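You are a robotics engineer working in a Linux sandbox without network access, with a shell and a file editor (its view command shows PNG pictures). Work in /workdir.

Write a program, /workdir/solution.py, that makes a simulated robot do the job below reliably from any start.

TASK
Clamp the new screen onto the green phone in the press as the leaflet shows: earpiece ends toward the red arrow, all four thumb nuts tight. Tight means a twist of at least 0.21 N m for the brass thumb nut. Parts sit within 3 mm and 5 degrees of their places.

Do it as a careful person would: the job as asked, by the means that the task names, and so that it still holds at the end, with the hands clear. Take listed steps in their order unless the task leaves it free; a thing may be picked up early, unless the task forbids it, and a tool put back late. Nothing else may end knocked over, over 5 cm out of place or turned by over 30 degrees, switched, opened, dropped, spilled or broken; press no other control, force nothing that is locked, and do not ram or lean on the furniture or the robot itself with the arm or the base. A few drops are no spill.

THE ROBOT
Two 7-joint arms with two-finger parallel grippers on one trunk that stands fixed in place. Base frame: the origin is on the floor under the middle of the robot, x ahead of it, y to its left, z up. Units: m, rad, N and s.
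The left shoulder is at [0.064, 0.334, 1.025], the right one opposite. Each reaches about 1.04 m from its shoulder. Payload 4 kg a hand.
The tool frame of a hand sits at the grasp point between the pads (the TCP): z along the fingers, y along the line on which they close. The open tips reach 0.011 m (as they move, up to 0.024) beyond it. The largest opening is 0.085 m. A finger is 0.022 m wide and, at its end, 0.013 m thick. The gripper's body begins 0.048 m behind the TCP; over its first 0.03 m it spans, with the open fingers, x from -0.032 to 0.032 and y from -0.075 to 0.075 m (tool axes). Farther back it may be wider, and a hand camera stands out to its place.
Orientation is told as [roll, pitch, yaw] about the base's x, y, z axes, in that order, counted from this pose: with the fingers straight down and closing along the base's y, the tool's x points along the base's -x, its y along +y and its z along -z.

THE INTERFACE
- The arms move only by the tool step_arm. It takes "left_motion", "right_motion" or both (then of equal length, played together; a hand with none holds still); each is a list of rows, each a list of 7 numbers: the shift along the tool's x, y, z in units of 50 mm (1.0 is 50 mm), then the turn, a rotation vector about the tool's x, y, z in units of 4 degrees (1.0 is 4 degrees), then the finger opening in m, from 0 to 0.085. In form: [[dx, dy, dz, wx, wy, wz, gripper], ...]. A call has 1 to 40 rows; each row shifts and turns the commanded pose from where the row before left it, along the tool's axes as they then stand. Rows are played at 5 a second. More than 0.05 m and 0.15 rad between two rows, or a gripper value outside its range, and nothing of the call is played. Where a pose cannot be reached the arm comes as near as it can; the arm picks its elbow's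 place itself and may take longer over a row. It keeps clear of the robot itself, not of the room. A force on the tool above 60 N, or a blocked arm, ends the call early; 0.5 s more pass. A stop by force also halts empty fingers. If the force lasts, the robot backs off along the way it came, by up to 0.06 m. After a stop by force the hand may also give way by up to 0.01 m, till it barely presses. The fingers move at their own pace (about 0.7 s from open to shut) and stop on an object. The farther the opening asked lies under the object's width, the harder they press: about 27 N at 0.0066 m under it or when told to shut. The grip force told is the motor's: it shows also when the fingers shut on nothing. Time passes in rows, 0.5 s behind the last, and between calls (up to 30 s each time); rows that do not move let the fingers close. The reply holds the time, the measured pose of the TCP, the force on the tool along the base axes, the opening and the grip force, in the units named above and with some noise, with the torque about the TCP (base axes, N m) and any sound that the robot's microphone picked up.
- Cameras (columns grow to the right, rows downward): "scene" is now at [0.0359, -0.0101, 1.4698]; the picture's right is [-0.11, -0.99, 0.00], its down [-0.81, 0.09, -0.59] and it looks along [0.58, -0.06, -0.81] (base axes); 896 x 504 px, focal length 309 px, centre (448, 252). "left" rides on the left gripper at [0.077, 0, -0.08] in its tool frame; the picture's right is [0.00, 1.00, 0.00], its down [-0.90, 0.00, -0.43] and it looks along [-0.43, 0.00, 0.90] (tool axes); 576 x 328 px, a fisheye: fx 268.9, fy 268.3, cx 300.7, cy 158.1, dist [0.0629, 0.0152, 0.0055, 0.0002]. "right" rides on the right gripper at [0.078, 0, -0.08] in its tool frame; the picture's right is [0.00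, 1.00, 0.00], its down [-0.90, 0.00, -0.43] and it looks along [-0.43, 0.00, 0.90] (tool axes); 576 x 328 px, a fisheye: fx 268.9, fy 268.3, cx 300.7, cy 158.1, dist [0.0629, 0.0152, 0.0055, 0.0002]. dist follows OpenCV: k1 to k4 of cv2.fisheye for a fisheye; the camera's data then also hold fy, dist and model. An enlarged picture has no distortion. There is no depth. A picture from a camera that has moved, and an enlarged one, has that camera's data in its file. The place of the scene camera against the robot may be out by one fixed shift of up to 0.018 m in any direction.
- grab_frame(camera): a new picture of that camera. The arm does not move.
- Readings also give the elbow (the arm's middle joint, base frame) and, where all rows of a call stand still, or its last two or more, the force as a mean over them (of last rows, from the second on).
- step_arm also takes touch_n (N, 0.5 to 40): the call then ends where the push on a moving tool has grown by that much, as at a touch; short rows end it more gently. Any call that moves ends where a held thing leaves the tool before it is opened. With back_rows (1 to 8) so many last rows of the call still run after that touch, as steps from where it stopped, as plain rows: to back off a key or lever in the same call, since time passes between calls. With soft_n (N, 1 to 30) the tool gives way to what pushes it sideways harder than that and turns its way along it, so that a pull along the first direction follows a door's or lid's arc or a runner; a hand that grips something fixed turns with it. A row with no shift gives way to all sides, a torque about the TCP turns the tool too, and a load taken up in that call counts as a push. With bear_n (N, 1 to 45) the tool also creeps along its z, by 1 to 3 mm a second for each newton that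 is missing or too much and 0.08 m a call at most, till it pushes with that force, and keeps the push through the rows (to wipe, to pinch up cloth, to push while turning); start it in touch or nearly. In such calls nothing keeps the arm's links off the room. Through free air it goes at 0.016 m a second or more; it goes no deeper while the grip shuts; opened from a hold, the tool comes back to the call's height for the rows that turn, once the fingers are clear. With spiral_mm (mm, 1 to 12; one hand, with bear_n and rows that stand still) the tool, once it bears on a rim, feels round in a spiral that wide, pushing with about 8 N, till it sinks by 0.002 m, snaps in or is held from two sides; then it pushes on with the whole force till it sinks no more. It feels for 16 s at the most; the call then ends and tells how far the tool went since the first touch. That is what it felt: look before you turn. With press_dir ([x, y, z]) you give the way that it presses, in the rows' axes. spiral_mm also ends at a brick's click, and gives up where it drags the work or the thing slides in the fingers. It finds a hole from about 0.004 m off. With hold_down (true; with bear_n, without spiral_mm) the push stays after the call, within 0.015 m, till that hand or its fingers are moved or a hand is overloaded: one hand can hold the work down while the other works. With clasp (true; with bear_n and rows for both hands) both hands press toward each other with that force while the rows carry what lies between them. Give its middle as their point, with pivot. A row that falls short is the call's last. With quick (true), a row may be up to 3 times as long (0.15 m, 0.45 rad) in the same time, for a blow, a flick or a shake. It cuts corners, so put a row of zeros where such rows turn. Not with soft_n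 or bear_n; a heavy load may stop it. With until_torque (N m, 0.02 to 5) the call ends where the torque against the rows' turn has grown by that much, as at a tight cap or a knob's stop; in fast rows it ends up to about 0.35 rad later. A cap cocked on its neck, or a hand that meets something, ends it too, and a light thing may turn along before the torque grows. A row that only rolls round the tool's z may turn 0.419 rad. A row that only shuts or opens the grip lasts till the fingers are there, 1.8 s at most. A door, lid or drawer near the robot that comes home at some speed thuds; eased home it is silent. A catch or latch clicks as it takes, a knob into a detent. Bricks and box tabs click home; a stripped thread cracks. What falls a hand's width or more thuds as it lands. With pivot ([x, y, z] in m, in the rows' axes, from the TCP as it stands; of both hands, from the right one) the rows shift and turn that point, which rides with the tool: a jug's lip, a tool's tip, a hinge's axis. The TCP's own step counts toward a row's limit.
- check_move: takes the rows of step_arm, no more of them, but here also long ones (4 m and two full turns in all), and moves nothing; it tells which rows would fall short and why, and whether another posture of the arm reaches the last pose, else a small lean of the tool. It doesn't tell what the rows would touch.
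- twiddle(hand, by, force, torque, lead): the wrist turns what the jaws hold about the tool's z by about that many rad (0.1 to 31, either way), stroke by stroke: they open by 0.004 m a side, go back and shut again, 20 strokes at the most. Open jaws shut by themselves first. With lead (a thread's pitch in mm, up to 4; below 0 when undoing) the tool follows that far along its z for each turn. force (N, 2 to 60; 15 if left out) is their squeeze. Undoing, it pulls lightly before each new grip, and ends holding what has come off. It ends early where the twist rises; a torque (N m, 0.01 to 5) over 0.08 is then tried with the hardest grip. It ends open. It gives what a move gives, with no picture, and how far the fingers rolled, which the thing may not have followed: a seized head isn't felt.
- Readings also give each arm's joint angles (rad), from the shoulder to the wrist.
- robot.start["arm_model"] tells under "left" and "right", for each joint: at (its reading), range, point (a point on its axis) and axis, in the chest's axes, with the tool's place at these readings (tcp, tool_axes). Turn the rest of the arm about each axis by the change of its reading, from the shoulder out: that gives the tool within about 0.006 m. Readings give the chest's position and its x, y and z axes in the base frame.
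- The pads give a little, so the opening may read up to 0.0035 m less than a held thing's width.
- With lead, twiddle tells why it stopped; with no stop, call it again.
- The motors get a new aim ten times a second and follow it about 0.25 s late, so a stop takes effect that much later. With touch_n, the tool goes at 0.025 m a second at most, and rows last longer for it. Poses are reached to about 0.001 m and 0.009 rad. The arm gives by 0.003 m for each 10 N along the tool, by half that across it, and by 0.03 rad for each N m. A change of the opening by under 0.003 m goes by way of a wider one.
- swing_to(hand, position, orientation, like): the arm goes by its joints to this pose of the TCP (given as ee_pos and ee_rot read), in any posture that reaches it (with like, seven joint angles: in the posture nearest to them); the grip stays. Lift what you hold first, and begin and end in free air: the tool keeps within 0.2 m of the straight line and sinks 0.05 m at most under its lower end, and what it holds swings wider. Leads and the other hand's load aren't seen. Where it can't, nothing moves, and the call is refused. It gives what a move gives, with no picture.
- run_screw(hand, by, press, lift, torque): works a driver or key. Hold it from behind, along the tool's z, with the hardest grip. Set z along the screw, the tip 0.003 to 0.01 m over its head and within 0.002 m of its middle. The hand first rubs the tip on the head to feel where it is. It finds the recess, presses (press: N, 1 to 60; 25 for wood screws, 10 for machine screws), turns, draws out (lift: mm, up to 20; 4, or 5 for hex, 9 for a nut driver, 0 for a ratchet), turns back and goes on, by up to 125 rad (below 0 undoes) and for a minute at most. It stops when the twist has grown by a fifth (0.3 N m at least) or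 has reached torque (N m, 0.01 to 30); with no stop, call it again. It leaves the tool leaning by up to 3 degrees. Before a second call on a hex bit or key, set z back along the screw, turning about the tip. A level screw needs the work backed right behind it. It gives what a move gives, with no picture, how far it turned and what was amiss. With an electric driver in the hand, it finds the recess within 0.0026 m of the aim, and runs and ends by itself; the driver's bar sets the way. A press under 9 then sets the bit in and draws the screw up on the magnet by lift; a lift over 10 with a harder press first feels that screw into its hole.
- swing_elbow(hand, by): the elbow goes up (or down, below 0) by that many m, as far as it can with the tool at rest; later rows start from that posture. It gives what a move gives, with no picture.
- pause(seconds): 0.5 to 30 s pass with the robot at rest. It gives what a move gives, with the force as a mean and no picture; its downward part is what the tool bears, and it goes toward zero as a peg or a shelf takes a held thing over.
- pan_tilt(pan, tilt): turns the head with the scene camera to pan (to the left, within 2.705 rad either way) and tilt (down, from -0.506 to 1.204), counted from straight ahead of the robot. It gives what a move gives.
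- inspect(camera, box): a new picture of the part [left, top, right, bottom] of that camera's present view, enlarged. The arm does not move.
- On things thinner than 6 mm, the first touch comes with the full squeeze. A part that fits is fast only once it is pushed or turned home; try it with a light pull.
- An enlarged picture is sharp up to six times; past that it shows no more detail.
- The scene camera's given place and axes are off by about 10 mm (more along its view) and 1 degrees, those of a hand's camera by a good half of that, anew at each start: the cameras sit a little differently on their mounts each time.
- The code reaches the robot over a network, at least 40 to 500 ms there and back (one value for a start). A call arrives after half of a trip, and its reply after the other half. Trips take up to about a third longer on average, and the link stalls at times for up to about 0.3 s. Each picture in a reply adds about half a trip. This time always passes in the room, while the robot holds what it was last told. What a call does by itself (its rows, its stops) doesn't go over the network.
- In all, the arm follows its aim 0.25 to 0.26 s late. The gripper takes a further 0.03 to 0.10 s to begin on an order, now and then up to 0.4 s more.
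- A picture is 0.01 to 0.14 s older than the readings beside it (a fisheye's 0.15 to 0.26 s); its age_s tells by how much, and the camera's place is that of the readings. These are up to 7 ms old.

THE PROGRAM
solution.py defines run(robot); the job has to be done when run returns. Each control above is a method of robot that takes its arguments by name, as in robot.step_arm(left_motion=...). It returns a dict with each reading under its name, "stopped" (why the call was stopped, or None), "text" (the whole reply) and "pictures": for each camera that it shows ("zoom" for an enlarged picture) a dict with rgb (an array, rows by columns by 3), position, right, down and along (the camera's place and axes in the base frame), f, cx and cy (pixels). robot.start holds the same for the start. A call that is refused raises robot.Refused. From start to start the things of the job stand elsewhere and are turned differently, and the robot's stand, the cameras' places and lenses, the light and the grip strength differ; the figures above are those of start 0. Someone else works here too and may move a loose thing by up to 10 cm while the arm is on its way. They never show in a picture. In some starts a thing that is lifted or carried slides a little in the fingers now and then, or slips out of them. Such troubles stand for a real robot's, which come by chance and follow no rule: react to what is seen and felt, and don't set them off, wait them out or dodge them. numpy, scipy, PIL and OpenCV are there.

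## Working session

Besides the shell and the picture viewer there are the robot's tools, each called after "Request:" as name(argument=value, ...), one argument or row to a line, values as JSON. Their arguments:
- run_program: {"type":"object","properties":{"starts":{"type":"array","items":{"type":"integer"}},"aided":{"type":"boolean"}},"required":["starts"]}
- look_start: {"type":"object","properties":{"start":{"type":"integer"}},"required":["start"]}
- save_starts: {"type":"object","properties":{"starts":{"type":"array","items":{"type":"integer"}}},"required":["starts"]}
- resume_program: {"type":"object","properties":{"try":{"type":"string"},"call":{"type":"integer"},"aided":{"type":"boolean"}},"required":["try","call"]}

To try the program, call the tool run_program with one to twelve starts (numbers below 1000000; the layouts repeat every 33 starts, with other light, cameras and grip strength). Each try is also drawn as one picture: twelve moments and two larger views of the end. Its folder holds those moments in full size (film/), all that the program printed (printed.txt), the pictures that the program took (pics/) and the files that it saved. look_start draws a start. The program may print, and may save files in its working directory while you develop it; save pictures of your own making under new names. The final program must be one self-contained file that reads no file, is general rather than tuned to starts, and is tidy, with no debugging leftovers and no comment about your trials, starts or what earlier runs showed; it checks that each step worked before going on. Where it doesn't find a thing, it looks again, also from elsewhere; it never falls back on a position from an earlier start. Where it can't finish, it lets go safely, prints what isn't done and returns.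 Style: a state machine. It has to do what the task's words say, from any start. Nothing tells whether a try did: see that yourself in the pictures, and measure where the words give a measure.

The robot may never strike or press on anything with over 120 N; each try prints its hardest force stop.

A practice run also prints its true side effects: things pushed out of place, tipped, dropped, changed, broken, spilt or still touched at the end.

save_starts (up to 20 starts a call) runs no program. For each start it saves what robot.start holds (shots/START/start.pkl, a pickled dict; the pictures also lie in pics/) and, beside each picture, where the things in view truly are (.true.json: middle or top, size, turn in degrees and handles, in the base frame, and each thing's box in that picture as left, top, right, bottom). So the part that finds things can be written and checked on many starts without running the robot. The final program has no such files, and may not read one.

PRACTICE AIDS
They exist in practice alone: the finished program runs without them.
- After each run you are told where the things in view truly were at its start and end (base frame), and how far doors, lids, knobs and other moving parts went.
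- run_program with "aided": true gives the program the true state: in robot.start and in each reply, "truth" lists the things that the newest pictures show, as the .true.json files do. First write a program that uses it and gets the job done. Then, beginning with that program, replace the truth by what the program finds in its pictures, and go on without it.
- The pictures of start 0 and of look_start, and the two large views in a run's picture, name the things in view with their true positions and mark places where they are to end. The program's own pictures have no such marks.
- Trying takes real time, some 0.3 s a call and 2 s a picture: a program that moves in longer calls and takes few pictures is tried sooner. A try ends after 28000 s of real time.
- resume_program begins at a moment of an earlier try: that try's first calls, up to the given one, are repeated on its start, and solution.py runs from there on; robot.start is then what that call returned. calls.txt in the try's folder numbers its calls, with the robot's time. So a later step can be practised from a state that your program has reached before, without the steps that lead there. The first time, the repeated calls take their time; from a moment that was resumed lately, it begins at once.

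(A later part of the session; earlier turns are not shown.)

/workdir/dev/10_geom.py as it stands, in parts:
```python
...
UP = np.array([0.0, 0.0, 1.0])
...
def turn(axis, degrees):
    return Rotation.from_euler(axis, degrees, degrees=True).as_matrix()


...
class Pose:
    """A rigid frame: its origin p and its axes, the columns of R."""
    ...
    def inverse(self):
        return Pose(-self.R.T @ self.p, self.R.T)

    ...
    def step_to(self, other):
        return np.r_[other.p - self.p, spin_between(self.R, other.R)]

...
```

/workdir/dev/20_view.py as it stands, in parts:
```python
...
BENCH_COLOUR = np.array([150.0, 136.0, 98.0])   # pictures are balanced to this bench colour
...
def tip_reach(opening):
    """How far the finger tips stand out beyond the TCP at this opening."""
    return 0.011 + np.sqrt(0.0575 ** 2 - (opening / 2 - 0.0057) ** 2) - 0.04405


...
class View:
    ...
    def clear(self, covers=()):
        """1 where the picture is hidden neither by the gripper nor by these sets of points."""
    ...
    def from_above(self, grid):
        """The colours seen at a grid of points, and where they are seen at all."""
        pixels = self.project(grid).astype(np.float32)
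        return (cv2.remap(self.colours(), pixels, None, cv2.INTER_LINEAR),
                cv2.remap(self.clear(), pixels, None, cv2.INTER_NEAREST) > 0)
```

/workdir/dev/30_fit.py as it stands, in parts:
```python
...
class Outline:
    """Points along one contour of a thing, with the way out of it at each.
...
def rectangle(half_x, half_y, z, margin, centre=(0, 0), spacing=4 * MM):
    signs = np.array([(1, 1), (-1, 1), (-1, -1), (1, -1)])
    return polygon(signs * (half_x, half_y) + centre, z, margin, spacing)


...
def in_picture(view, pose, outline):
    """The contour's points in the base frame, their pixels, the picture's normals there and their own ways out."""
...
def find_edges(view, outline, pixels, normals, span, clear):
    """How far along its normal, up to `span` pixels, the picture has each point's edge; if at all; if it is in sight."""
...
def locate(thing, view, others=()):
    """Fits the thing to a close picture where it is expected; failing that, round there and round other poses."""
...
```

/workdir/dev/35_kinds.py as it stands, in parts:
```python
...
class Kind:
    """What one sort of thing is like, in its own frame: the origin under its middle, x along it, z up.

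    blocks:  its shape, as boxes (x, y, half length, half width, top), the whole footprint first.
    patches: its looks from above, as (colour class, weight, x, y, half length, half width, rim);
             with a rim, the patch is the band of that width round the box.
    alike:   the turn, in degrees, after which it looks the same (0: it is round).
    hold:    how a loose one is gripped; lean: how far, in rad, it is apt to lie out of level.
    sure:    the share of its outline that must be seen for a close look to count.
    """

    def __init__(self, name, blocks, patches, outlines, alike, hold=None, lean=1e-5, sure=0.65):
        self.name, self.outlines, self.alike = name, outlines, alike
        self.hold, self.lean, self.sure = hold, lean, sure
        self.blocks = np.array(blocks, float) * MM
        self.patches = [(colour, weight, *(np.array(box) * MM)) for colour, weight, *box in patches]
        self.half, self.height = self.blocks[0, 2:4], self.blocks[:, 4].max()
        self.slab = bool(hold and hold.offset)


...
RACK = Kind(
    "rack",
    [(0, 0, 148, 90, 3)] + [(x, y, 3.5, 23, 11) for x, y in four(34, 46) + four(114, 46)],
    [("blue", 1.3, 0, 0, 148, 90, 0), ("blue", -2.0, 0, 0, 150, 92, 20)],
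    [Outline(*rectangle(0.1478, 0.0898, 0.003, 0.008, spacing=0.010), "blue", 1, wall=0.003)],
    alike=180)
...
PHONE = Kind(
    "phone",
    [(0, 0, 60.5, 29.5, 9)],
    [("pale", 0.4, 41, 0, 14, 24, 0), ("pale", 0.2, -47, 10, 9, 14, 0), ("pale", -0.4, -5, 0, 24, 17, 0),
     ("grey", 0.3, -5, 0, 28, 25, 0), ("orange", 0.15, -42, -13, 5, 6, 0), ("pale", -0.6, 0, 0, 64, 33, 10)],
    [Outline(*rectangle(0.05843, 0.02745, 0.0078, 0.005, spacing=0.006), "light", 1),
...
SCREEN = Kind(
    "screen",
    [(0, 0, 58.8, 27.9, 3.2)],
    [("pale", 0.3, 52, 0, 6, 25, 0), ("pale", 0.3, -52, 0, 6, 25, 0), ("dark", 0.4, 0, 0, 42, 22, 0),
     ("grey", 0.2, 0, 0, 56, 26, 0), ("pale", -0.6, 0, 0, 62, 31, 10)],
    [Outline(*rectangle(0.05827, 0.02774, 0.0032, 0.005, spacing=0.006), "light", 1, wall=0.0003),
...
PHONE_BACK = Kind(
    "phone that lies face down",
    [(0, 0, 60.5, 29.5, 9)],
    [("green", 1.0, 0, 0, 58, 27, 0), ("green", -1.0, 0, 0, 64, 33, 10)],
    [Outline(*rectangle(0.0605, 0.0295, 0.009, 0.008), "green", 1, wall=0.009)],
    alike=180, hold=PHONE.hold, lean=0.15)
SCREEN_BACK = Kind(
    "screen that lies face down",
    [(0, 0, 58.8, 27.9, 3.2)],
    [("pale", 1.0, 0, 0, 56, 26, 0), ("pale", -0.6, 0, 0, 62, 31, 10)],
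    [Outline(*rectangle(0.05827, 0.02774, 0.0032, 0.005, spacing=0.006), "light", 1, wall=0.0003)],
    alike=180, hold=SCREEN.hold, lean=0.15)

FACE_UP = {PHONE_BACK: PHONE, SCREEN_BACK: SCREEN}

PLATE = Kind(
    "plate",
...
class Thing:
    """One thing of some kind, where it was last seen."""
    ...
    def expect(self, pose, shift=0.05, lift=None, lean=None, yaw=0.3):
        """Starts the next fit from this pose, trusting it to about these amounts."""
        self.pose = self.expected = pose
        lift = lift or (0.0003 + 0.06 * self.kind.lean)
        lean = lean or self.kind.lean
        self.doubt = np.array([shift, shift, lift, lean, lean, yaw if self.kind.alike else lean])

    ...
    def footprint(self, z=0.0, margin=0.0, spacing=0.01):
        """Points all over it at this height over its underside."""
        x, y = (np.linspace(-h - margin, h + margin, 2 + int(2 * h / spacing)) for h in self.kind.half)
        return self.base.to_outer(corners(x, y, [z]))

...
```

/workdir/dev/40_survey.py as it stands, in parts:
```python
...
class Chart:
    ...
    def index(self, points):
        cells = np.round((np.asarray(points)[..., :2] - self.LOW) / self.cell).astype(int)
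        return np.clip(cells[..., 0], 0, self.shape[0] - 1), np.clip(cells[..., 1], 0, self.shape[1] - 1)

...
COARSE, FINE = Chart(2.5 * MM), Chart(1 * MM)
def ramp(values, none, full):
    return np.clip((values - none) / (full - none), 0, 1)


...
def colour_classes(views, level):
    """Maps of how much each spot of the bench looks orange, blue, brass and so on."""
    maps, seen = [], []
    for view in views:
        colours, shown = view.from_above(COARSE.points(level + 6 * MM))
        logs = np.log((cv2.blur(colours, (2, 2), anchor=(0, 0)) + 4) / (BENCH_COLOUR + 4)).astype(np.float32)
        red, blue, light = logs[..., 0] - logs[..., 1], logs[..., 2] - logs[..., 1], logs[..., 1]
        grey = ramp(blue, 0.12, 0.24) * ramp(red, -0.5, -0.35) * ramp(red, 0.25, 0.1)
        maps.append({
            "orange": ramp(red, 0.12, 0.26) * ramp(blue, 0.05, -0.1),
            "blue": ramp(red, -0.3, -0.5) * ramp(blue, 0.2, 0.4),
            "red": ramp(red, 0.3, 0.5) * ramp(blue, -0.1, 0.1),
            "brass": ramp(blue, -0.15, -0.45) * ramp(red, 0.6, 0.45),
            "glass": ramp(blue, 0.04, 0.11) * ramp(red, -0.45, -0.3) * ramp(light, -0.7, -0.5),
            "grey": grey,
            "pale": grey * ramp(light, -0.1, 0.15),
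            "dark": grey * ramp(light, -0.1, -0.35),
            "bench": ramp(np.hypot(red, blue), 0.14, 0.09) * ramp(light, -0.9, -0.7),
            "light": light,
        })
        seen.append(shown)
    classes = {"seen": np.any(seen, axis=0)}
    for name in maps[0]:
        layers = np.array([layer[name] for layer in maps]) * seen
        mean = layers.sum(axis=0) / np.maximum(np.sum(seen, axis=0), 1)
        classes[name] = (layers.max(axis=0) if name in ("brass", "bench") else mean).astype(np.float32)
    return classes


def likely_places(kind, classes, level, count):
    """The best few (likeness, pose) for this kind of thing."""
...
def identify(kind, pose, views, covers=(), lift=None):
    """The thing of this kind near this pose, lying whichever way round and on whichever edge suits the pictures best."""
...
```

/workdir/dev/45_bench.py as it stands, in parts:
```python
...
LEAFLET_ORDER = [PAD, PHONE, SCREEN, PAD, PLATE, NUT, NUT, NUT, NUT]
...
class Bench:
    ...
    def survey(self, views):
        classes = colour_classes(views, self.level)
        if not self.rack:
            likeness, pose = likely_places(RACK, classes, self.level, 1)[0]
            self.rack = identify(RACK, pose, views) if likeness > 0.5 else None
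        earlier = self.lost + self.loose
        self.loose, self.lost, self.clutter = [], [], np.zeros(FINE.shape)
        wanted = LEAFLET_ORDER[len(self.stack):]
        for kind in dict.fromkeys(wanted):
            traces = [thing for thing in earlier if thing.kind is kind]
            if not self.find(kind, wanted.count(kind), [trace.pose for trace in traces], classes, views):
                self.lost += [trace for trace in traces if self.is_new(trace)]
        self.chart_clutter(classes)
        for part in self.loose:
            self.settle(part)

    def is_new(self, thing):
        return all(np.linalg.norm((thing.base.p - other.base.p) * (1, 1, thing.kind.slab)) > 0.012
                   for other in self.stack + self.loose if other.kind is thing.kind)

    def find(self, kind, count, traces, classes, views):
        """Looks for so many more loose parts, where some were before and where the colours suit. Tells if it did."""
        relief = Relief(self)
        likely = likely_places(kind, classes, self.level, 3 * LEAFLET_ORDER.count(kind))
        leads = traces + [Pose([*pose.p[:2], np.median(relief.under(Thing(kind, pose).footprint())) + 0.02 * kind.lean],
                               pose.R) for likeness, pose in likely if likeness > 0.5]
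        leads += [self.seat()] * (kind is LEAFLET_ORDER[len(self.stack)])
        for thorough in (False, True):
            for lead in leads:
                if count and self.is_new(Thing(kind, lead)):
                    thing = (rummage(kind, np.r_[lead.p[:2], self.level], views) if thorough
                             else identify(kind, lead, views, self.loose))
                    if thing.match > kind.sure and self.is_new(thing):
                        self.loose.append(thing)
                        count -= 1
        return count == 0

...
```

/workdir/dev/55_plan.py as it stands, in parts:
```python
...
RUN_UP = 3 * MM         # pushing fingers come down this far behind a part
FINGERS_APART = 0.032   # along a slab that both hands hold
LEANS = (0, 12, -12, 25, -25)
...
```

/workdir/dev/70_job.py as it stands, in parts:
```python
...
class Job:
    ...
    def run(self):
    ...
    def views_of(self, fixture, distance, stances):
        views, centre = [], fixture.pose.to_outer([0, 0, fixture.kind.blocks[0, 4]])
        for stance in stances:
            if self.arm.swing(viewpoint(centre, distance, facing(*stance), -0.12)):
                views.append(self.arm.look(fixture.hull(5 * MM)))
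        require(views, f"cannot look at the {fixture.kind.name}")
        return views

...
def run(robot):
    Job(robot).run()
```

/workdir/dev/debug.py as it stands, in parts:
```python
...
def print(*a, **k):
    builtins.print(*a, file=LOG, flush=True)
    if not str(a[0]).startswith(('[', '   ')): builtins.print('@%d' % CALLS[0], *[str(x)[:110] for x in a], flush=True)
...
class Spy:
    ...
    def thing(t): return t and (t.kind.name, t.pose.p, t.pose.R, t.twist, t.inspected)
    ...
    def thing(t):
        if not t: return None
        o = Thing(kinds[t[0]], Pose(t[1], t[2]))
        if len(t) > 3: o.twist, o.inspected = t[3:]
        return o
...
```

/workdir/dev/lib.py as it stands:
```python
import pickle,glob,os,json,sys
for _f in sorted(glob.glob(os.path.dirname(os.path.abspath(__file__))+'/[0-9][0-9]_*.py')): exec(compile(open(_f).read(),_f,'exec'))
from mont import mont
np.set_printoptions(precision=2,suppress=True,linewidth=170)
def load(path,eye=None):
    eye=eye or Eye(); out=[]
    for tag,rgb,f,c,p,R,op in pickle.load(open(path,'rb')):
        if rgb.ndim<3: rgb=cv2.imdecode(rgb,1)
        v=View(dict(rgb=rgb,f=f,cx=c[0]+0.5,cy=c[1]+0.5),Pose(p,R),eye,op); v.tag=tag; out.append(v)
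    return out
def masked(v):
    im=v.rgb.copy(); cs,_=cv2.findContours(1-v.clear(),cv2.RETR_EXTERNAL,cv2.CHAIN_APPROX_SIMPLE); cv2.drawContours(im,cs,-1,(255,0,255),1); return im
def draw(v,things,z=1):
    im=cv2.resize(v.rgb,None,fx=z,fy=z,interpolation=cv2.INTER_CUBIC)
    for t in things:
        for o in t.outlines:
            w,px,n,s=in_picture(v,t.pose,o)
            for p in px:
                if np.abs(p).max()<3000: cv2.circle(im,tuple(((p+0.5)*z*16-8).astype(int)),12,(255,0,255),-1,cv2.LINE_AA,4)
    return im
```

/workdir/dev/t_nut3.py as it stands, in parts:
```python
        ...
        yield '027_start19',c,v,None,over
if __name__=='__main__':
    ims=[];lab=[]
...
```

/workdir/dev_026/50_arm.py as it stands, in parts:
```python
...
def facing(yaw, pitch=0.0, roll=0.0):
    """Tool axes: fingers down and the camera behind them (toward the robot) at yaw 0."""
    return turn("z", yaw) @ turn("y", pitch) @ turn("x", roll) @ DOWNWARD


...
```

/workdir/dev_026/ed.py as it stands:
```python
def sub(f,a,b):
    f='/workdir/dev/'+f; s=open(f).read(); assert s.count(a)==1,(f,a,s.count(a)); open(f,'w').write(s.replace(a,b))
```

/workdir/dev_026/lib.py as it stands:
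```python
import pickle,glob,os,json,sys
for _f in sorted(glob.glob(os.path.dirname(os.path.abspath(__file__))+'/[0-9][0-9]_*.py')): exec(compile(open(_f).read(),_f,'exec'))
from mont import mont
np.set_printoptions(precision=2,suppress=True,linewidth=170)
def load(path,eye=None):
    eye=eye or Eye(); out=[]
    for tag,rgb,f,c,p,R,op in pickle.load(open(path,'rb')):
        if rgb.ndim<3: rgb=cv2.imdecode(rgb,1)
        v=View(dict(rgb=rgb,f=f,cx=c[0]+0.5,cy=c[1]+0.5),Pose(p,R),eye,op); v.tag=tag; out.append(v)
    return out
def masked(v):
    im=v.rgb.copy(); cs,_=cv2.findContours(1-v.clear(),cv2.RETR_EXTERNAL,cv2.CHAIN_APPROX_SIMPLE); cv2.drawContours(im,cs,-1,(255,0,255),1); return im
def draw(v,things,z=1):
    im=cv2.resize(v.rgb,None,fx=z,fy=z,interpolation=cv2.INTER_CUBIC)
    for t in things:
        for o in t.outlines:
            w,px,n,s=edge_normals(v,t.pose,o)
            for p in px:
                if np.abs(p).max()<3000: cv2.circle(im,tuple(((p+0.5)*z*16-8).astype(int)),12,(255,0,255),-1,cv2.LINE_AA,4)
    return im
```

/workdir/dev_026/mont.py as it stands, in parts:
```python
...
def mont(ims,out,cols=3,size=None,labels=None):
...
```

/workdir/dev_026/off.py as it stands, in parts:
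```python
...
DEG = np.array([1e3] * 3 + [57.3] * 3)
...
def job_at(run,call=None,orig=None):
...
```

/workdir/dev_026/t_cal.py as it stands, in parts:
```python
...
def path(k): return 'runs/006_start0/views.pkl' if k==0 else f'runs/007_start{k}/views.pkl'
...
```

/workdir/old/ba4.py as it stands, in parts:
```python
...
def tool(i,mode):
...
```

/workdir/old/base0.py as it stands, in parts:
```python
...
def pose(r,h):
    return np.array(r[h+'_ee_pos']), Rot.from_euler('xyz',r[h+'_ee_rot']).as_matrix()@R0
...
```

Request:
run_program(
  starts=[1,4],
  aided=true,
)

```text
start 1: the program ran to its end; ended at 363 s after 105 calls; force stops 0; side effects: none; picture: runs/032_start1/film.png
truly, at the start (base frame, m): orange rubber pad middle [0.522, -0.012, 0.753], turned 103.0 degrees; screenless green phone middle [0.46, -0.205, 0.753], turned 152.0 degrees; white-edged new screen middle [0.74, -0.121, 0.743], turned 2.0 degrees; orange rubber pad middle [0.787, 0.11, 0.744], turned -98.0 degrees; clear press plate middle [0.683, -0.313, 0.757], turned -104.0 degrees; brass thumb nut middle [0.508, -0.309, 0.747], turned -21.0 degrees; brass thumb nut middle [0.55, -0.414, 0.747], turned 58.0 degrees; brass thumb nut middle [0.564, -0.269, 0.747], turned 90.0 degrees; brass thumb nut middle [0.634, -0.432, 0.747], turned -11.0 degrees; flip phone middle [0.5, 0.245, 0.748], turned -86.0 degrees; travel charger middle [0.619, 0.244, 0.748], turned -96.0 degrees; earphones middle [0.715, 0.245, 0.748], turned -87.0 degrees; mailer right inner wall middle [0.545, 0.358, 0.741], turned to 0.0 degrees (shut 90.0, open 0.0); mailer right wall top middle [0.545, 0.39, 0.741], turned to 0.0 degrees (shut 90.0, open 0.0)
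truly, at the end (base frame, m): orange rubber pad middle [0.522, -0.012, 0.753], turned 103.0 degrees; screenless green phone middle [0.532, 0.155, 0.744], turned 90.0 degrees; white-edged new screen middle [0.659, 0.061, 0.752], turned 90.0 degrees; orange rubber pad middle [0.787, 0.11, 0.744], turned -98.0 degrees; clear press plate middle [0.683, -0.313, 0.757], turned -104.0 degrees; brass thumb nut middle [0.508, -0.309, 0.747], turned -21.0 degrees; brass thumb nut middle [0.55, -0.414, 0.747], turned 58.0 degrees; brass thumb nut middle [0.564, -0.269, 0.747], turned 90.0 degrees; brass thumb nut middle [0.634, -0.432, 0.747], turned -11.0 degrees; mailer right front ear middle [0.461, 0.43, 0.741], turned to -0.0 degrees (shut 90.0, open 0.0); flip phone middle [0.5, 0.245, 0.748], turned -86.0 degrees; mailer right inner wall middle [0.545, 0.358, 0.741], turned to 0.0 degrees (shut 90.0, open 0.0); mailer right wall top middle [0.545, 0.39, 0.741], turned to 0.0 degrees (shut 90.0, open 0.0); mailer right outer wall middle [0.545, 0.422, 0.741], turned to -0.0 degrees (shut 90.0, open 0.0); mailer front wall middle [0.46, 0.545, 0.741], turned to 0.0 degrees (shut 90.0, open 0.0); mailer middle [0.545, 0.545, 0.741], turned -90.0 degrees
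truly, parts that move: mailer right inner wall turns from 90 (shut) to 0 (open) degrees: 0 at the start, 0 to 0 on the way, 0 at the end; mailer right wall top turns from 90 (shut) to 0 (open) degrees: 0 at the start, 0 to 0 on the way, 0 at the end; mailer right front ear turns from 90 (shut) to 0 (open) degrees: -0 at the start, -0 to -0 on the way, -0 at the end; mailer right outer wall turns from 90 (shut) to 0 (open) degrees: -0 at the start, -0 to -0 on the way, -0 at the end; mailer front wall turns from 90 (shut) to 0 (open) degrees: 0 at the start, 0 to 0 on the way, 0 at the end; mailer right back ear turns from 90 (shut) to 0 (open) degrees: 0 at the start, 0 to 0 on the way, 0 at the end
@71 laid m1.00 [659.49  61.15 752.63] tilt 0.0 | true [659.  61. 752.] tilt 180 yaw 90.0
@97 laid m1.00 [530.   155.   744.44] tilt 0.0 | true [532. 155. 744.] tilt 180 yaw 90.0

start 4: the program ran to its end; ended at 347 s after 145 calls; force stops 0; side effects: none; picture: runs/032_start4/film.png
truly, at the start (base frame, m): orange rubber pad middle [0.4, 0.091, 0.744], turned 106.0 degrees; screenless green phone middle [0.385, -0.034, 0.754], turned 110.0 degrees; white-edged new screen middle [0.559, -0.081, 0.752], turned -90.0 degrees; orange rubber pad middle [0.535, 0.018, 0.751], turned -174.0 degrees; clear press plate middle [0.553, -0.361, 0.757], turned -96.0 degrees; brass thumb nut middle [0.595, -0.241, 0.747], turned 140.0 degrees; brass thumb nut middle [0.652, -0.486, 0.747], turned -26.0 degrees; brass thumb nut middle [0.439, -0.394, 0.747], turned 110.0 degrees; brass thumb nut middle [0.446, -0.302, 0.747], turned 4.0 degrees; flip phone middle [0.4, 0.195, 0.748], turned -86.0 degrees; travel charger middle [0.519, 0.194, 0.748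], turned -96.0 degrees; earphones middle [0.615, 0.195, 0.748], turned -87.0 degrees; mailer right inner wall middle [0.445, 0.309, 0.741], turned to 0.0 degrees (shut 90.0, open 0.0); mailer right wall top middle [0.445, 0.34, 0.741], turned to 0.0 degrees (shut 90.0, open 0.0)
truly, at the end (base frame, m): orange rubber pad middle [0.4, 0.091, 0.744], turned 106.0 degrees; screenless green phone middle [0.385, -0.036, 0.754], turned 110.0 degrees; white-edged new screen middle [0.44, 0.096, 0.747], turned 180.0 degrees; orange rubber pad middle [0.535, 0.018, 0.751], turned -174.0 degrees; clear press plate middle [0.553, -0.361, 0.757], turned -96.0 degrees; brass thumb nut middle [0.595, -0.241, 0.747], turned 140.0 degrees; brass thumb nut middle [0.652, -0.486, 0.747], turned -26.0 degrees; brass thumb nut middle [0.439, -0.394, 0.747], turned 110.0 degrees; brass thumb nut middle [0.446, -0.302, 0.747], turned 4.0 degrees; mailer right front ear middle [0.361, 0.38, 0.741], turned to -0.0 degrees (shut 90.0, open 0.0); mailer right outer wall middle [0.445, 0.373, 0.741], turned to -0.0 degrees (shut 90.0, open 0.0); mailer right wall top middle [0.445, 0.34, 0.741], turned to 0.0 degrees (shut 90.0, open 0.0); mailer right inner wall middle [0.445, 0.309, 0.741], turned to 0.0 degrees (shut 90.0, open 0.0); mailer front wall middle [0.36, 0.495, 0.741], turned to 0.0 degrees (shut 90.0, open 0.0); flip phone middle [0.4, 0.195, 0.748], turned -86.0 degrees; mailer middle [0.445, 0.495, 0.741], turned -90.0 degrees
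truly, parts that move: mailer right inner wall turns from 90 (shut) to 0 (open) degrees: 0 at the start, 0 to 0 on the way, 0 at the end; mailer right wall top turns from 90 (shut) to 0 (open) degrees: 0 at the start, 0 to 0 on the way, 0 at the end; mailer right front ear turns from 90 (shut) to 0 (open) degrees: -0 at the start, -0 to -0 on the way, -0 at the end; mailer right outer wall turns from 90 (shut) to 0 (open) degrees: -0 at the start, -0 to -0 on the way, -0 at the end; mailer front wall turns from 90 (shut) to 0 (open) degrees: 0 at the start, 0 to 0 on the way, 0 at the end; mailer right back ear turns from 90 (shut) to 0 (open) degrees: 0 at the start, 0 to 0 on the way, 0 at the end
@76 setback no clear way
@93 putting the screen that lies face down down where it is: no clear way
@112 setback no place for the phone that lies face down
```

```bash
cd /workdir/dev; cat t_v.py; python3 -c "
from off import *
for r in ('032_start1','032_start4'): print([v.tag for v in load('/workdir/runs/'+r+'/views.pkl')])"; ./L 032_start1 40 110 200; ./L 032_start4 40 150 200
```

```text
from off import *
ims=[];lab=[]
for a in sys.argv[2:]:
    run,cs=a.split(':'); V=load('/workdir/runs/'+run+'/views.pkl')
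    for c in cs.split(','):
        v=min(V,key=lambda v:abs(int(v.tag.split()[0])-int(c))); ims.append(v.rgb); lab.append(run+' '+v.tag)
mont(ims,'/tmp/v.png',3,int(sys.argv[1]),lab)
['4 ', '7 ', '9 ', '11 ', '13 ', '15 ', '17 ', '19 ', '37 ', '39 ', '41 ', '43 ', '47 screen', '52 screen', '58 screen', '67 screen that lies face down', '71 screen that lies face down', '75 phone', '80 phone', '84 phone', '93 phone that lies face down', '97 phone that lies face down', '101 phone that lies face down', '103 phone that lies face down', '105 phone that lies face down']
['4 ', '7 ', '9 ', '11 ', '13 ', '15 ', '17 ', '19 ', '37 ', '39 ', '41 ', '43 ', '47 screen', '52 screen', '58 screen', '100 phone', '105 phone', '109 phone', '119 phone', '121 phone', '123 phone']
[43 168s] learn_left_eye mount [-6.33 -1.64 3.34 -0.17 0.34 -0.3] [0.95 0.5 0.98]
[47 189s] approach m0.96 [739.79 -121.11 743.3] tilt 1.7 | true [740. -121. 743.] tilt 2 yaw 2.0 carry r c0.4 y-0 p0 r0.0 x0,0 z-2.0 o63 goal [659.41 -30.85 751.03]
[52 201s] sight_load m0.97/0.89 off [81.63 -90.27 59.53 1.39 1.63 -88.39] slip [0.01 0.25 1.6 -0.18 0.26 0.25]
[52 201s] take width 55.5 force 34
[63 238s] take_over m1.00 [499.97 47.99 910.14] tilt 90.2 | true [500. 48. 910.] tilt 90 yaw 7.0 width 55.7 carry l c0.0 y-0 p0 r0.0 x32,-0 z-2.0 o63 goal [659.49 61.15 751.03]
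laid m1.00 [659.49 61.15 752.63] tilt 0.0 | true [659. 61. 752.] tilt 180 yaw 90.0
[75 276s] approach m1.00 [460.9 -203.66 752.95] tilt 9.2 | true [460. -205. 753.] tilt 9 yaw 152.0 carry r c0.2 y-0 p0 r0.0 x8,0 z1.5 o66 goal [725. -165. 739.94]
[80 288s] sight_load m0.99/0.89 off [-263.48 -38.53 75.93 -12.71 -2.7 151.79] slip [-0.61 0.39 0.65 -0.56 0.15 -0.2]
[80 288s] take width 59.2 force 34
[89 318s] take_over m1.00 [507.37 46.96 910.19] tilt 90.6 | true [506. 46. 910.] tilt 89 yaw 125.0 width 58.7 carry l c0.0 y-0 p0 r0.0 x-25,-0 z1.5 o66 goal [530. 155. 739.94]
laid m1.00 [530. 155. 744.44] tilt 0.0 | true [532. 155. 744.] tilt 180 yaw 90.0
[43 144s] learn_left_eye mount [3.38 0.74 1.68 0.16 0.09 -0.65] [0.8 0.68 0.81]
[47 160s] approach m1.00 [559.67 -81.2 752.62] tilt 0.1 | true [559. -81. 752.] tilt 0 yaw -90.0 carry r c0.4 y180 p-6 r0.0 x0,0 z-0.1 o63 goal [340. -215. 739.82]
[52 169s] sight_load m0.95/0.95 off [219.57 133.57 71.19 -1.18 -1.2 -89.97] slip [0.38 -0.36 0.39 1.56 -0.32 -0.09]
[52 169s] take width 55.5 force 22
[63 198s] take_over m1.00 [498.46 48.65 909.67] tilt 91.6 | true [498. 48. 910.] tilt 88 yaw -96.0 width 55.5 carry l c0.0 y180 p0 r0.0 x-32,-0 z-2.0 o63 goal [340. -215. 739.82]
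 REFUSED swing_to it found no way there; nothing moved
 REFUSED swing_to it found no way there; nothing moved
 REFUSED swing_to it found no way there; nothing moved
 REFUSED swing_to it found no way there; nothing moved
 REFUSED swing_to it found no way there; nothing moved
 REFUSED swing_to it found no way there; nothing moved
 REFUSED swing_to it found no way there; nothing moved
 REFUSED swing_to it found no way there; nothing moved
 REFUSED swing_to it found no way there; nothing moved
 REFUSED swing_to it found no way there; nothing moved
setback no clear way
 REFUSED swing_to it found no way there; nothing moved
 REFUSED swing_to it found no way there; nothing moved
 REFUSED swing_to it found no way there; nothing moved
 REFUSED swing_to it found no way there; nothing moved
 REFUSED swing_to it found no way there; nothing moved
 REFUSED swing_to it found no way there; nothing moved
 REFUSED swing_to it found no way there; nothing moved
 REFUSED swing_to it found no way there; nothing moved
 REFUSED swing_to it found no way there; nothing moved
 REFUSED swing_to it found no way there; nothing moved
 REFUSED swing_to it found no way there; nothing moved
 REFUSED swing_to it found no way there; nothing moved
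putting the screen that lies face down down where it is: no clear way
[100 290s] approach m1.00 [384.12 -34.96 754.6] tilt 6.3 | true [385. -34. 754.] tilt 6 yaw 110.0 carry r c0.0 y-0 p0 r0.0 x0,0 z1.5 o66 goal [410.84 -80.66 750.93]
[105 300s] sight_load m1.00/0.95 off [-26.52 46.14 64.19 1.37 6.34 20.5] slip [1.87 -0.16 0.36 0.37 0.14 0.02]
[105 300s] take width 58.9 force 20
[112 320s] take_over m1.00 [384.82 -34.54 819.59] tilt 6.4 | true [501. 46. 909.] tilt 90 yaw -175.0 width 58.9 carry r c0.0 y-0 p0 r0.0 x0,0 z1.5 o66 goal [410.84 -80.66 750.93]
setback no place for the phone that lies face down
```

```bash
cd /workdir/dev; python3 t_v.py 576 032_start1:58,67,71,84,93,97,101,103 032_start4:58,109,119,121
```

```text
(no output)
```

View /tmp/v.png

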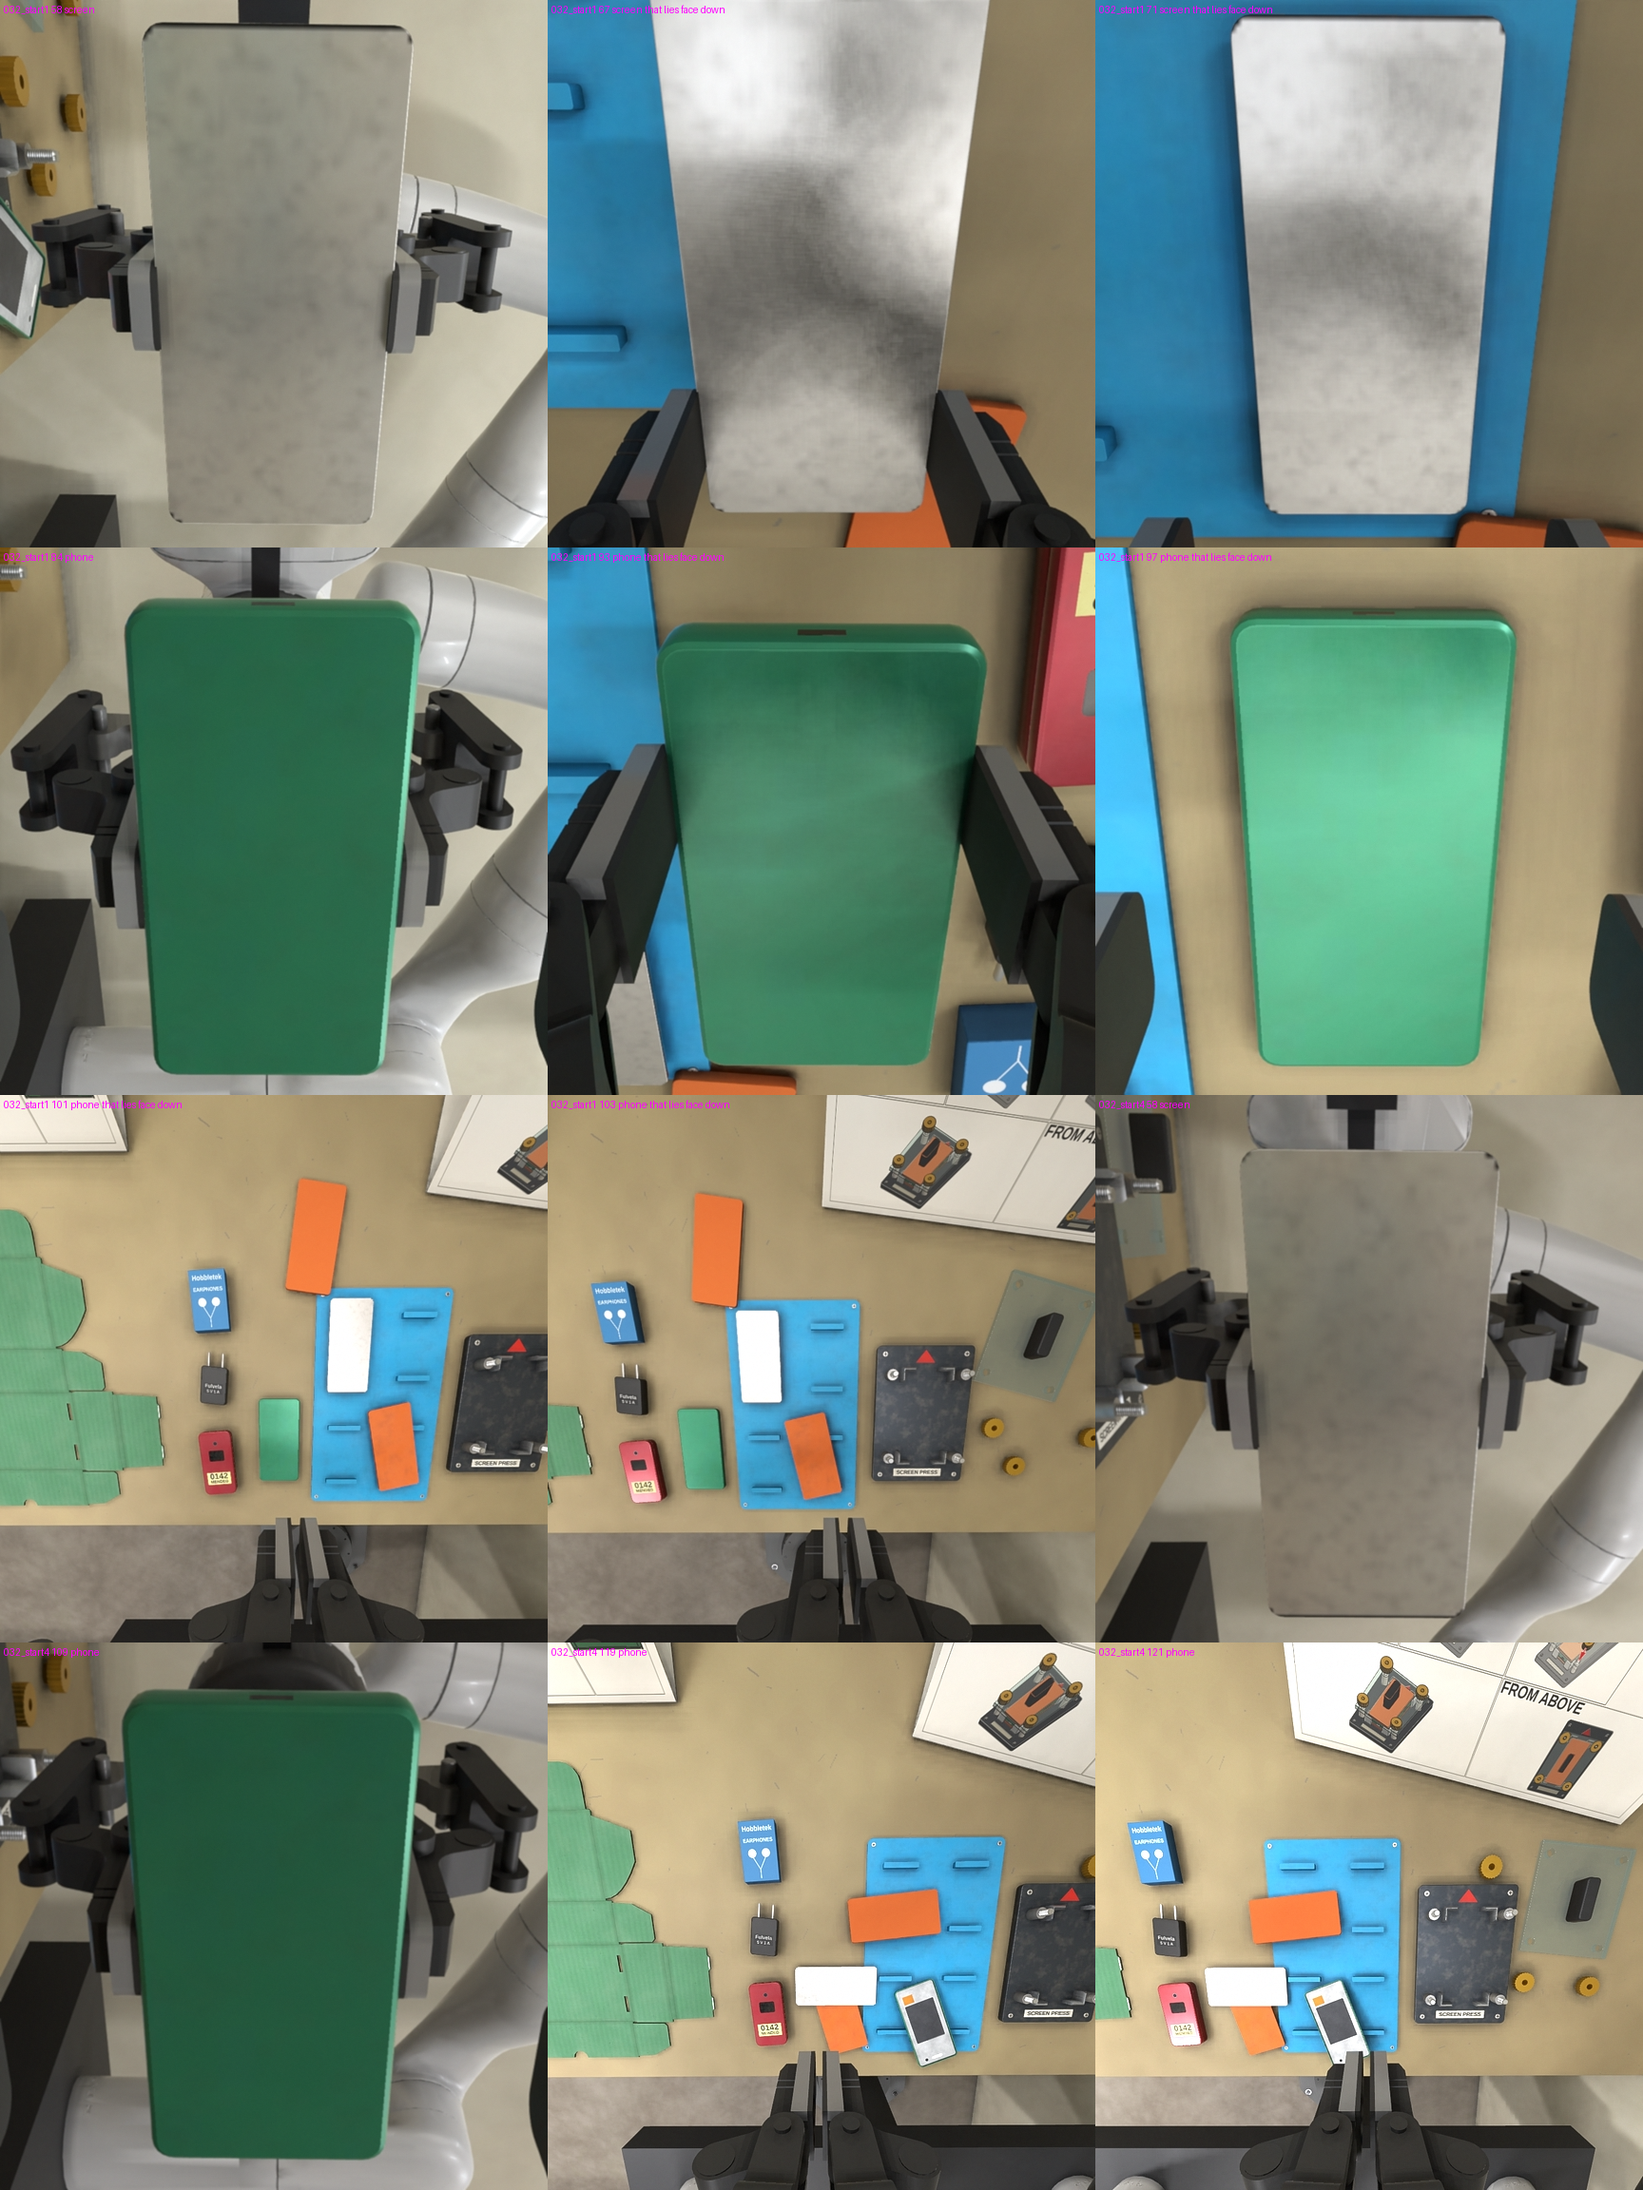

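```bash
cd /workdir/dev; cat > /tmp/e3.py <<'E'
import sys; sys.path.insert(0,'/workdir/dev')
from ed import sub
J='70_job.py'
sub('35_kinds.py','''    [("pale", 1.0, 0, 0, 56, 26, 0), ("pale", -0.6, 0, 0, 62, 31, 10)],
    [Outline(*rectangle(0.05827, 0.02774, 0.0032, 0.005, spacing=0.006), "light", 1, wall=0.0003)],
''','''    [("pale", 0.5, 0, 0, 56, 26, 0), ("grey", 0.5, 0, 0, 56, 26, 0), ("dark", -0.8, 0, 0, 28, 20, 0),
     ("pale", -0.8, 0, 0, 62, 31, 10)],
    [Outline(*rectangle(0.0583, 0.0277, 0.0032, 0.005), "light", 0, wall=0.001, rough=0.0002)],
''')
sub('35_kinds.py','''FACE_UP = {PHONE_BACK: PHONE, SCREEN_BACK: SCREEN}
''','''FACE_UP = {PHONE_BACK: PHONE, SCREEN_BACK: SCREEN}
FACE_DOWN = {PHONE: PHONE_BACK, SCREEN: SCREEN_BACK}
''')
sub('40_survey.py','''            "red": ramp(red, 0.3''','''            "green": ramp(red, -0.65, -0.85) * ramp(blue, 0.25, 0.1),
            "red": ramp(red, 0.3''')
E
python3 /tmp/e3.py; cat > t_back.py <<'E'
from off import *
def overviews(V):
    out=[];run=[]
    for v in V:
        if v.tool.p[2]>1.0 and v.opening<0.01 and abs(v.tool.tilt-168)<2 and abs(v.tool.yaw)<5: run.append(v)
        else:
            out+=[run[i:i+3] for i in range(len(run)%3,len(run),3)]; run=[]
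    return out+[run[i:i+3] for i in range(len(run)%3,len(run),3)]
if __name__=='__main__':
  for a in sys.argv[1:]:
    j=job_at(a); b=j.bench
    for vs in overviews(views_of(a,j))[-2:]:
        cl=colour_classes(vs,b.level); s=a+' '+vs[0].tag[:4]
        for k in (PHONE_BACK,SCREEN_BACK):
            for l,p in likely_places(k,cl,b.level,2):
                if l>0.4:
                    t=identify(k,Pose(p.p+0.004*UP,p.R),vs)
                    s+=' | %s l%.2f m%.2f %s d%.2f'%(k.name[:2],l,t.match,(t.pose.p*1e3).round(),cl['dark'][COARSE.index(t.footprint(margin=-0.015))].mean())
        print(s)
E
python3 t_back.py 032_start1 032_start4 031_start3 031_start1 031_start2 031_start5 031_start6 031_start11 031_start14
```

```text
032_start1 7  | sc l0.64 m0.39 [861. -62. 742.] d0.08 | sc l0.60 m0.75 [ 842. -434.  744.] d0.00
032_start1 101  | ph l0.66 m0.85 [532. 155. 743.] d0.00 | sc l0.97 m1.00 [659.  61. 751.] d0.00 | sc l0.65 m0.67 [892. -55. 747.] d0.00
032_start4 7  | sc l0.52 m0.49 [758. -44. 742.] d0.11 | sc l0.44 m0.36 [ 728. -244.  747.] d0.00
032_start4 119  | sc l0.99 m1.00 [440.  96. 744.] d0.00 | sc l0.63 m0.78 [808. 340. 744.] d0.00
031_start3 129  | ph l0.94 m0.84 [490. -93. 749.] d0.00 | ph l0.47 m0.29 [ 452. -104.  744.] d0.00 | sc l0.71 m0.73 [863. 344. 732.] d0.01 | sc l0.61 m0.62 [ 829. -396.  746.] d0.00
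031_start3 136  | ph l0.72 m0.87 [490. -91. 750.] d0.00 | ph l0.40 m0.35 [ 449. -104.  746.] d0.01 | sc l0.71 m0.62 [768. -41. 746.] d0.16 | sc l0.56 m0.62 [ 779. -168.  749.] d0.10
031_start1 7  | sc l0.64 m0.36 [859. -65. 744.] d0.08 | sc l0.59 m0.75 [ 840. -433.  744.] d0.00
031_start2 7  | sc l0.64 m0.59 [ 759. -384.  748.] d0.03 | sc l0.56 m0.26 [746. -39. 744.] d0.01
031_start2 243  | sc l0.63 m0.56 [ 759. -385.  748.] d0.03 | sc l0.59 m0.23 [756. -27. 743.] d0.04
031_start5 7  | sc l0.61 m0.74 [850. -17. 752.] d0.04 | sc l0.58 m0.64 [ 866. -181.  740.] d0.14
031_start6 7  | sc l0.54 m0.68 [854. -52. 756.] d0.01 | sc l0.54 m0.27 [ 845. -412.  753.] d0.01
031_start6 64 p | sc l0.55 m0.32 [ 845. -411.  752.] d0.01 | sc l0.53 m0.28 [843. -54. 745.] d0.01
031_start11 329  | sc l0.64 m0.53 [814. -41. 742.] d0.15 | sc l0.64 m0.32 [ 804. -175.  749.] d0.01
031_start11 422  | sc l0.64 m0.58 [807. -43. 749.] d0.13 | sc l0.63 m0.41 [ 797. -173.  752.] d0.01
031_start14 7  | sc l0.55 m0.26 [758. -78. 741.] d0.08 | sc l0.53 m0.41 [ 748. -274.  753.] d0.00
031_start14 133  | sc l0.57 m0.27 [760. -79. 738.] d0.08 | sc l0.52 m0.54 [ 748. -275.  755.] d0.00
```

```bash
cd /workdir/dev; cat > t_back2.py <<'E'
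from off import *
from t_back import overviews
j=job_at('032_start1'); b=j.bench
V=load('/workdir/runs/032_start1/views.pkl',j.left.eye); ims=[]
for c,k,p,yaw in ((71,SCREEN_BACK,(0.659,0.061,0.7508),90),(97,PHONE_BACK,(0.532,0.155,0.740),90),(67,SCREEN_BACK,None,90),(93,PHONE_BACK,None,90)):
    v=[v for v in V if int(v.tag.split()[0])==c][0]
    if p is None:
        off=0.032 if k is SCREEN_BACK else -0.025
        pose=v.tool@Pose([off,0,k.hold.tips+tip_reach(k.hold.width)],facing(0)).inverse()
    else: pose=Pose(p,turn('z',yaw))
    t=Thing(k,pose); t.expect(pose,shift=0.005,lift=0.003,lean=0.05); locate(t,v)
    print(c,k.name,round(t.match,2),pose.step_to(t.pose)*DEG); ims.append(draw(v,[t]))
mont(ims,'/tmp/v.png',4,400)
for run,n in (('032_start1',-1),('031_start3',-1),('031_start3',-2)):
    j=job_at(run); vs=overviews(views_of(run,j))[n]
    for v in vs:
        for name,p in (('phone',(0.532,0.155,0.749) if '032' in run else (0.49,-0.092,0.755)),('mailer',(0.545,0.36,0.741) if '032' in run else (0.5,0.33,0.741))):
            c,s=v.from_above(np.array([[p]])); l=np.log((c[0,0]+4)/(BENCH_COLOUR+4))
            if s[0,0]: print(run,name,(l[0]-l[1]).round(2),(l[2]-l[1]).round(2),end='; ')
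    print()
E
python3 t_back2.py
```

```text
71 screen that lies face down 0.52 [  5.52 -15.77  -4.15  -0.64   0.1   -0.05]
97 phone that lies face down 0.0 [0. 0. 0. 0. 0. 0.]
67 screen that lies face down 0.5 [ 0.01 -0.19 -0.34 -0.01 -0.46  0.01]
93 phone that lies face down 0.88 [ 2.58 -0.09 -1.63  0.02 -0.8  -0.22]
032_start1 phone -0.8 0.04; 032_start1 mailer -0.51 0.02; 032_start1 phone -0.77 0.04; 032_start1 mailer -0.51 0.02; 032_start1 phone -0.76 0.04; 
031_start3 phone -0.87 -0.01; 031_start3 mailer -0.54 0.0; 031_start3 phone -0.75 0.05; 031_start3 phone -0.8 0.01; 
031_start3 phone -0.97 -0.04; 031_start3 mailer -0.53 0.0; 031_start3 phone -0.92 -0.04; 031_start3 phone -0.86 -0.0; 
```

View /tmp/v.png

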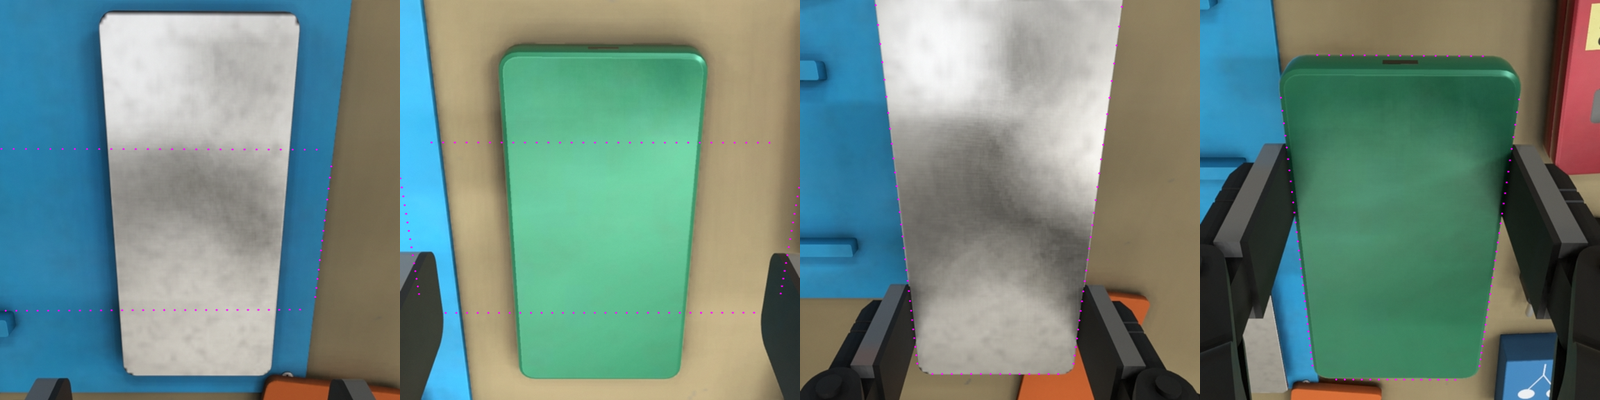

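```bash
cd /workdir/dev; cat > /tmp/e4.py <<'E'
import sys; sys.path.insert(0,'/workdir/dev')
from ed import sub
J='70_job.py'
sub('40_survey.py','ramp(red, -0.65, -0.85)','ramp(red, -0.55, -0.75)')
sub('55_plan.py','FINGERS_APART = 0.032','FINGERS_APART = 0.029')
sub('35_kinds.py','''[Outline(*rectangle(0.0605, 0.0295, 0.009, 0.008), "green", 1, wall=0.009)]''','''[Outline(*rectangle(0.0603, 0.0293, 0.008, 0.008), "green", 1, wall=0.007, rough=0.0002)]''')
sub('45_bench.py','''            traces = [thing for thing in earlier if thing.kind is kind]
            if not self.find(kind, wanted.count(kind), [trace.pose for trace in traces], classes, views):
''','''            traces = [thing for thing in earlier if thing.kind is kind]
            if not (self.find(kind, wanted.count(kind), [trace.pose for trace in traces], classes, views)
                    or kind in FACE_DOWN and self.find(FACE_DOWN[kind], 1, [], classes, views)):
''')
sub('45_bench.py','''3 * LEAFLET_ORDER.count(kind))''','''3 * max(LEAFLET_ORDER.count(kind), 1))''')
sub('45_bench.py','''if likeness > 0.5]
''','''if likeness > kind.likely]
''')
sub('45_bench.py','''                    if thing.match > kind.sure and self.is_new(thing):
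''','''                    blank = classes["dark"][COARSE.index(thing.footprint(margin=-0.015))].mean() < 0.3
                    if thing.match > kind.sure and self.is_new(thing) and (blank or kind not in FACE_UP):
''')
sub('35_kinds.py','''    sure:    the share of its outline that must be seen for a close look to count.
''','''    likely:  how well the colours must suit for a place to be looked into.
    sure:    the share of its outline that must be seen for a look to count.
''')
sub('35_kinds.py','lean=1e-5, sure=0.65):','lean=1e-5, likely=0.5, sure=0.65):')
sub('35_kinds.py','self.hold, self.lean, self.sure = hold, lean, sure','self.hold, self.lean, self.likely, self.sure = hold, lean, likely, sure')
sub('35_kinds.py','alike=180, hold=SCREEN.hold, lean=0.15)','alike=180, hold=SCREEN.hold, lean=0.15, likely=0.76)')
sub('45_bench.py','if likeness > 0.5 else None','if likeness > RACK.likely else None')
E
python3 /tmp/e4.py; sed -i 's/0.7508),90)/0.7508),0)/; s/0.740),90)/0.740),0)/; /^for run,n/,$d' t_back2.py; cat >> t_back2.py <<'E'
v=[v for v in V if int(v.tag.split()[0])==67][0]; k=SCREEN_BACK
pose=v.tool@Pose([0.032,0,k.hold.tips+tip_reach(k.hold.width)],facing(0)).inverse()
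o=k.outlines[0]; w,px,n,out=in_picture(v,pose,o); off,f,vis=find_edges(v,o,px,n,6,v.clear()); e=np.abs(out[:,0])>0.5
print(off[e],f[e]*1,vis[e]*1)
E
python3 t_back2.py
```

```text
71 screen that lies face down 1.0 [ 0.41  0.23 -0.42 -0.06 -0.13 -0.04]
97 phone that lies face down 1.0 [ 0.29  0.27 -0.71 -0.41  0.09 -0.21]
67 screen that lies face down 0.5 [ 0.01 -0.19 -0.34 -0.01 -0.46  0.01]
93 phone that lies face down 0.88 [ 1.33 -0.1  -0.46 -0.01 -0.27 -0.24]
[    -6.       -6.       -6.       -6.       -6.       -6.       -6.       -6.       -6.       -6.       -6.       -6.       -6.       -6.    51301.68  31133.37
 -35173.7      -6.21     -2.51     -5.77     -5.13     -5.78     -5.71     -5.61     -7.65     -5.96     -5.78     -6.24] [0 0 0 0 0 0 0 0 0 0 0 0 0 0 0 0 0 0 0 0 0 0 0 0 0 0 0 0] [0 0 0 0 0 0 0 0 0 0 0 0 0 0 0 0 0 0 0 0 0 0 0 0 0 0 0 0]
```

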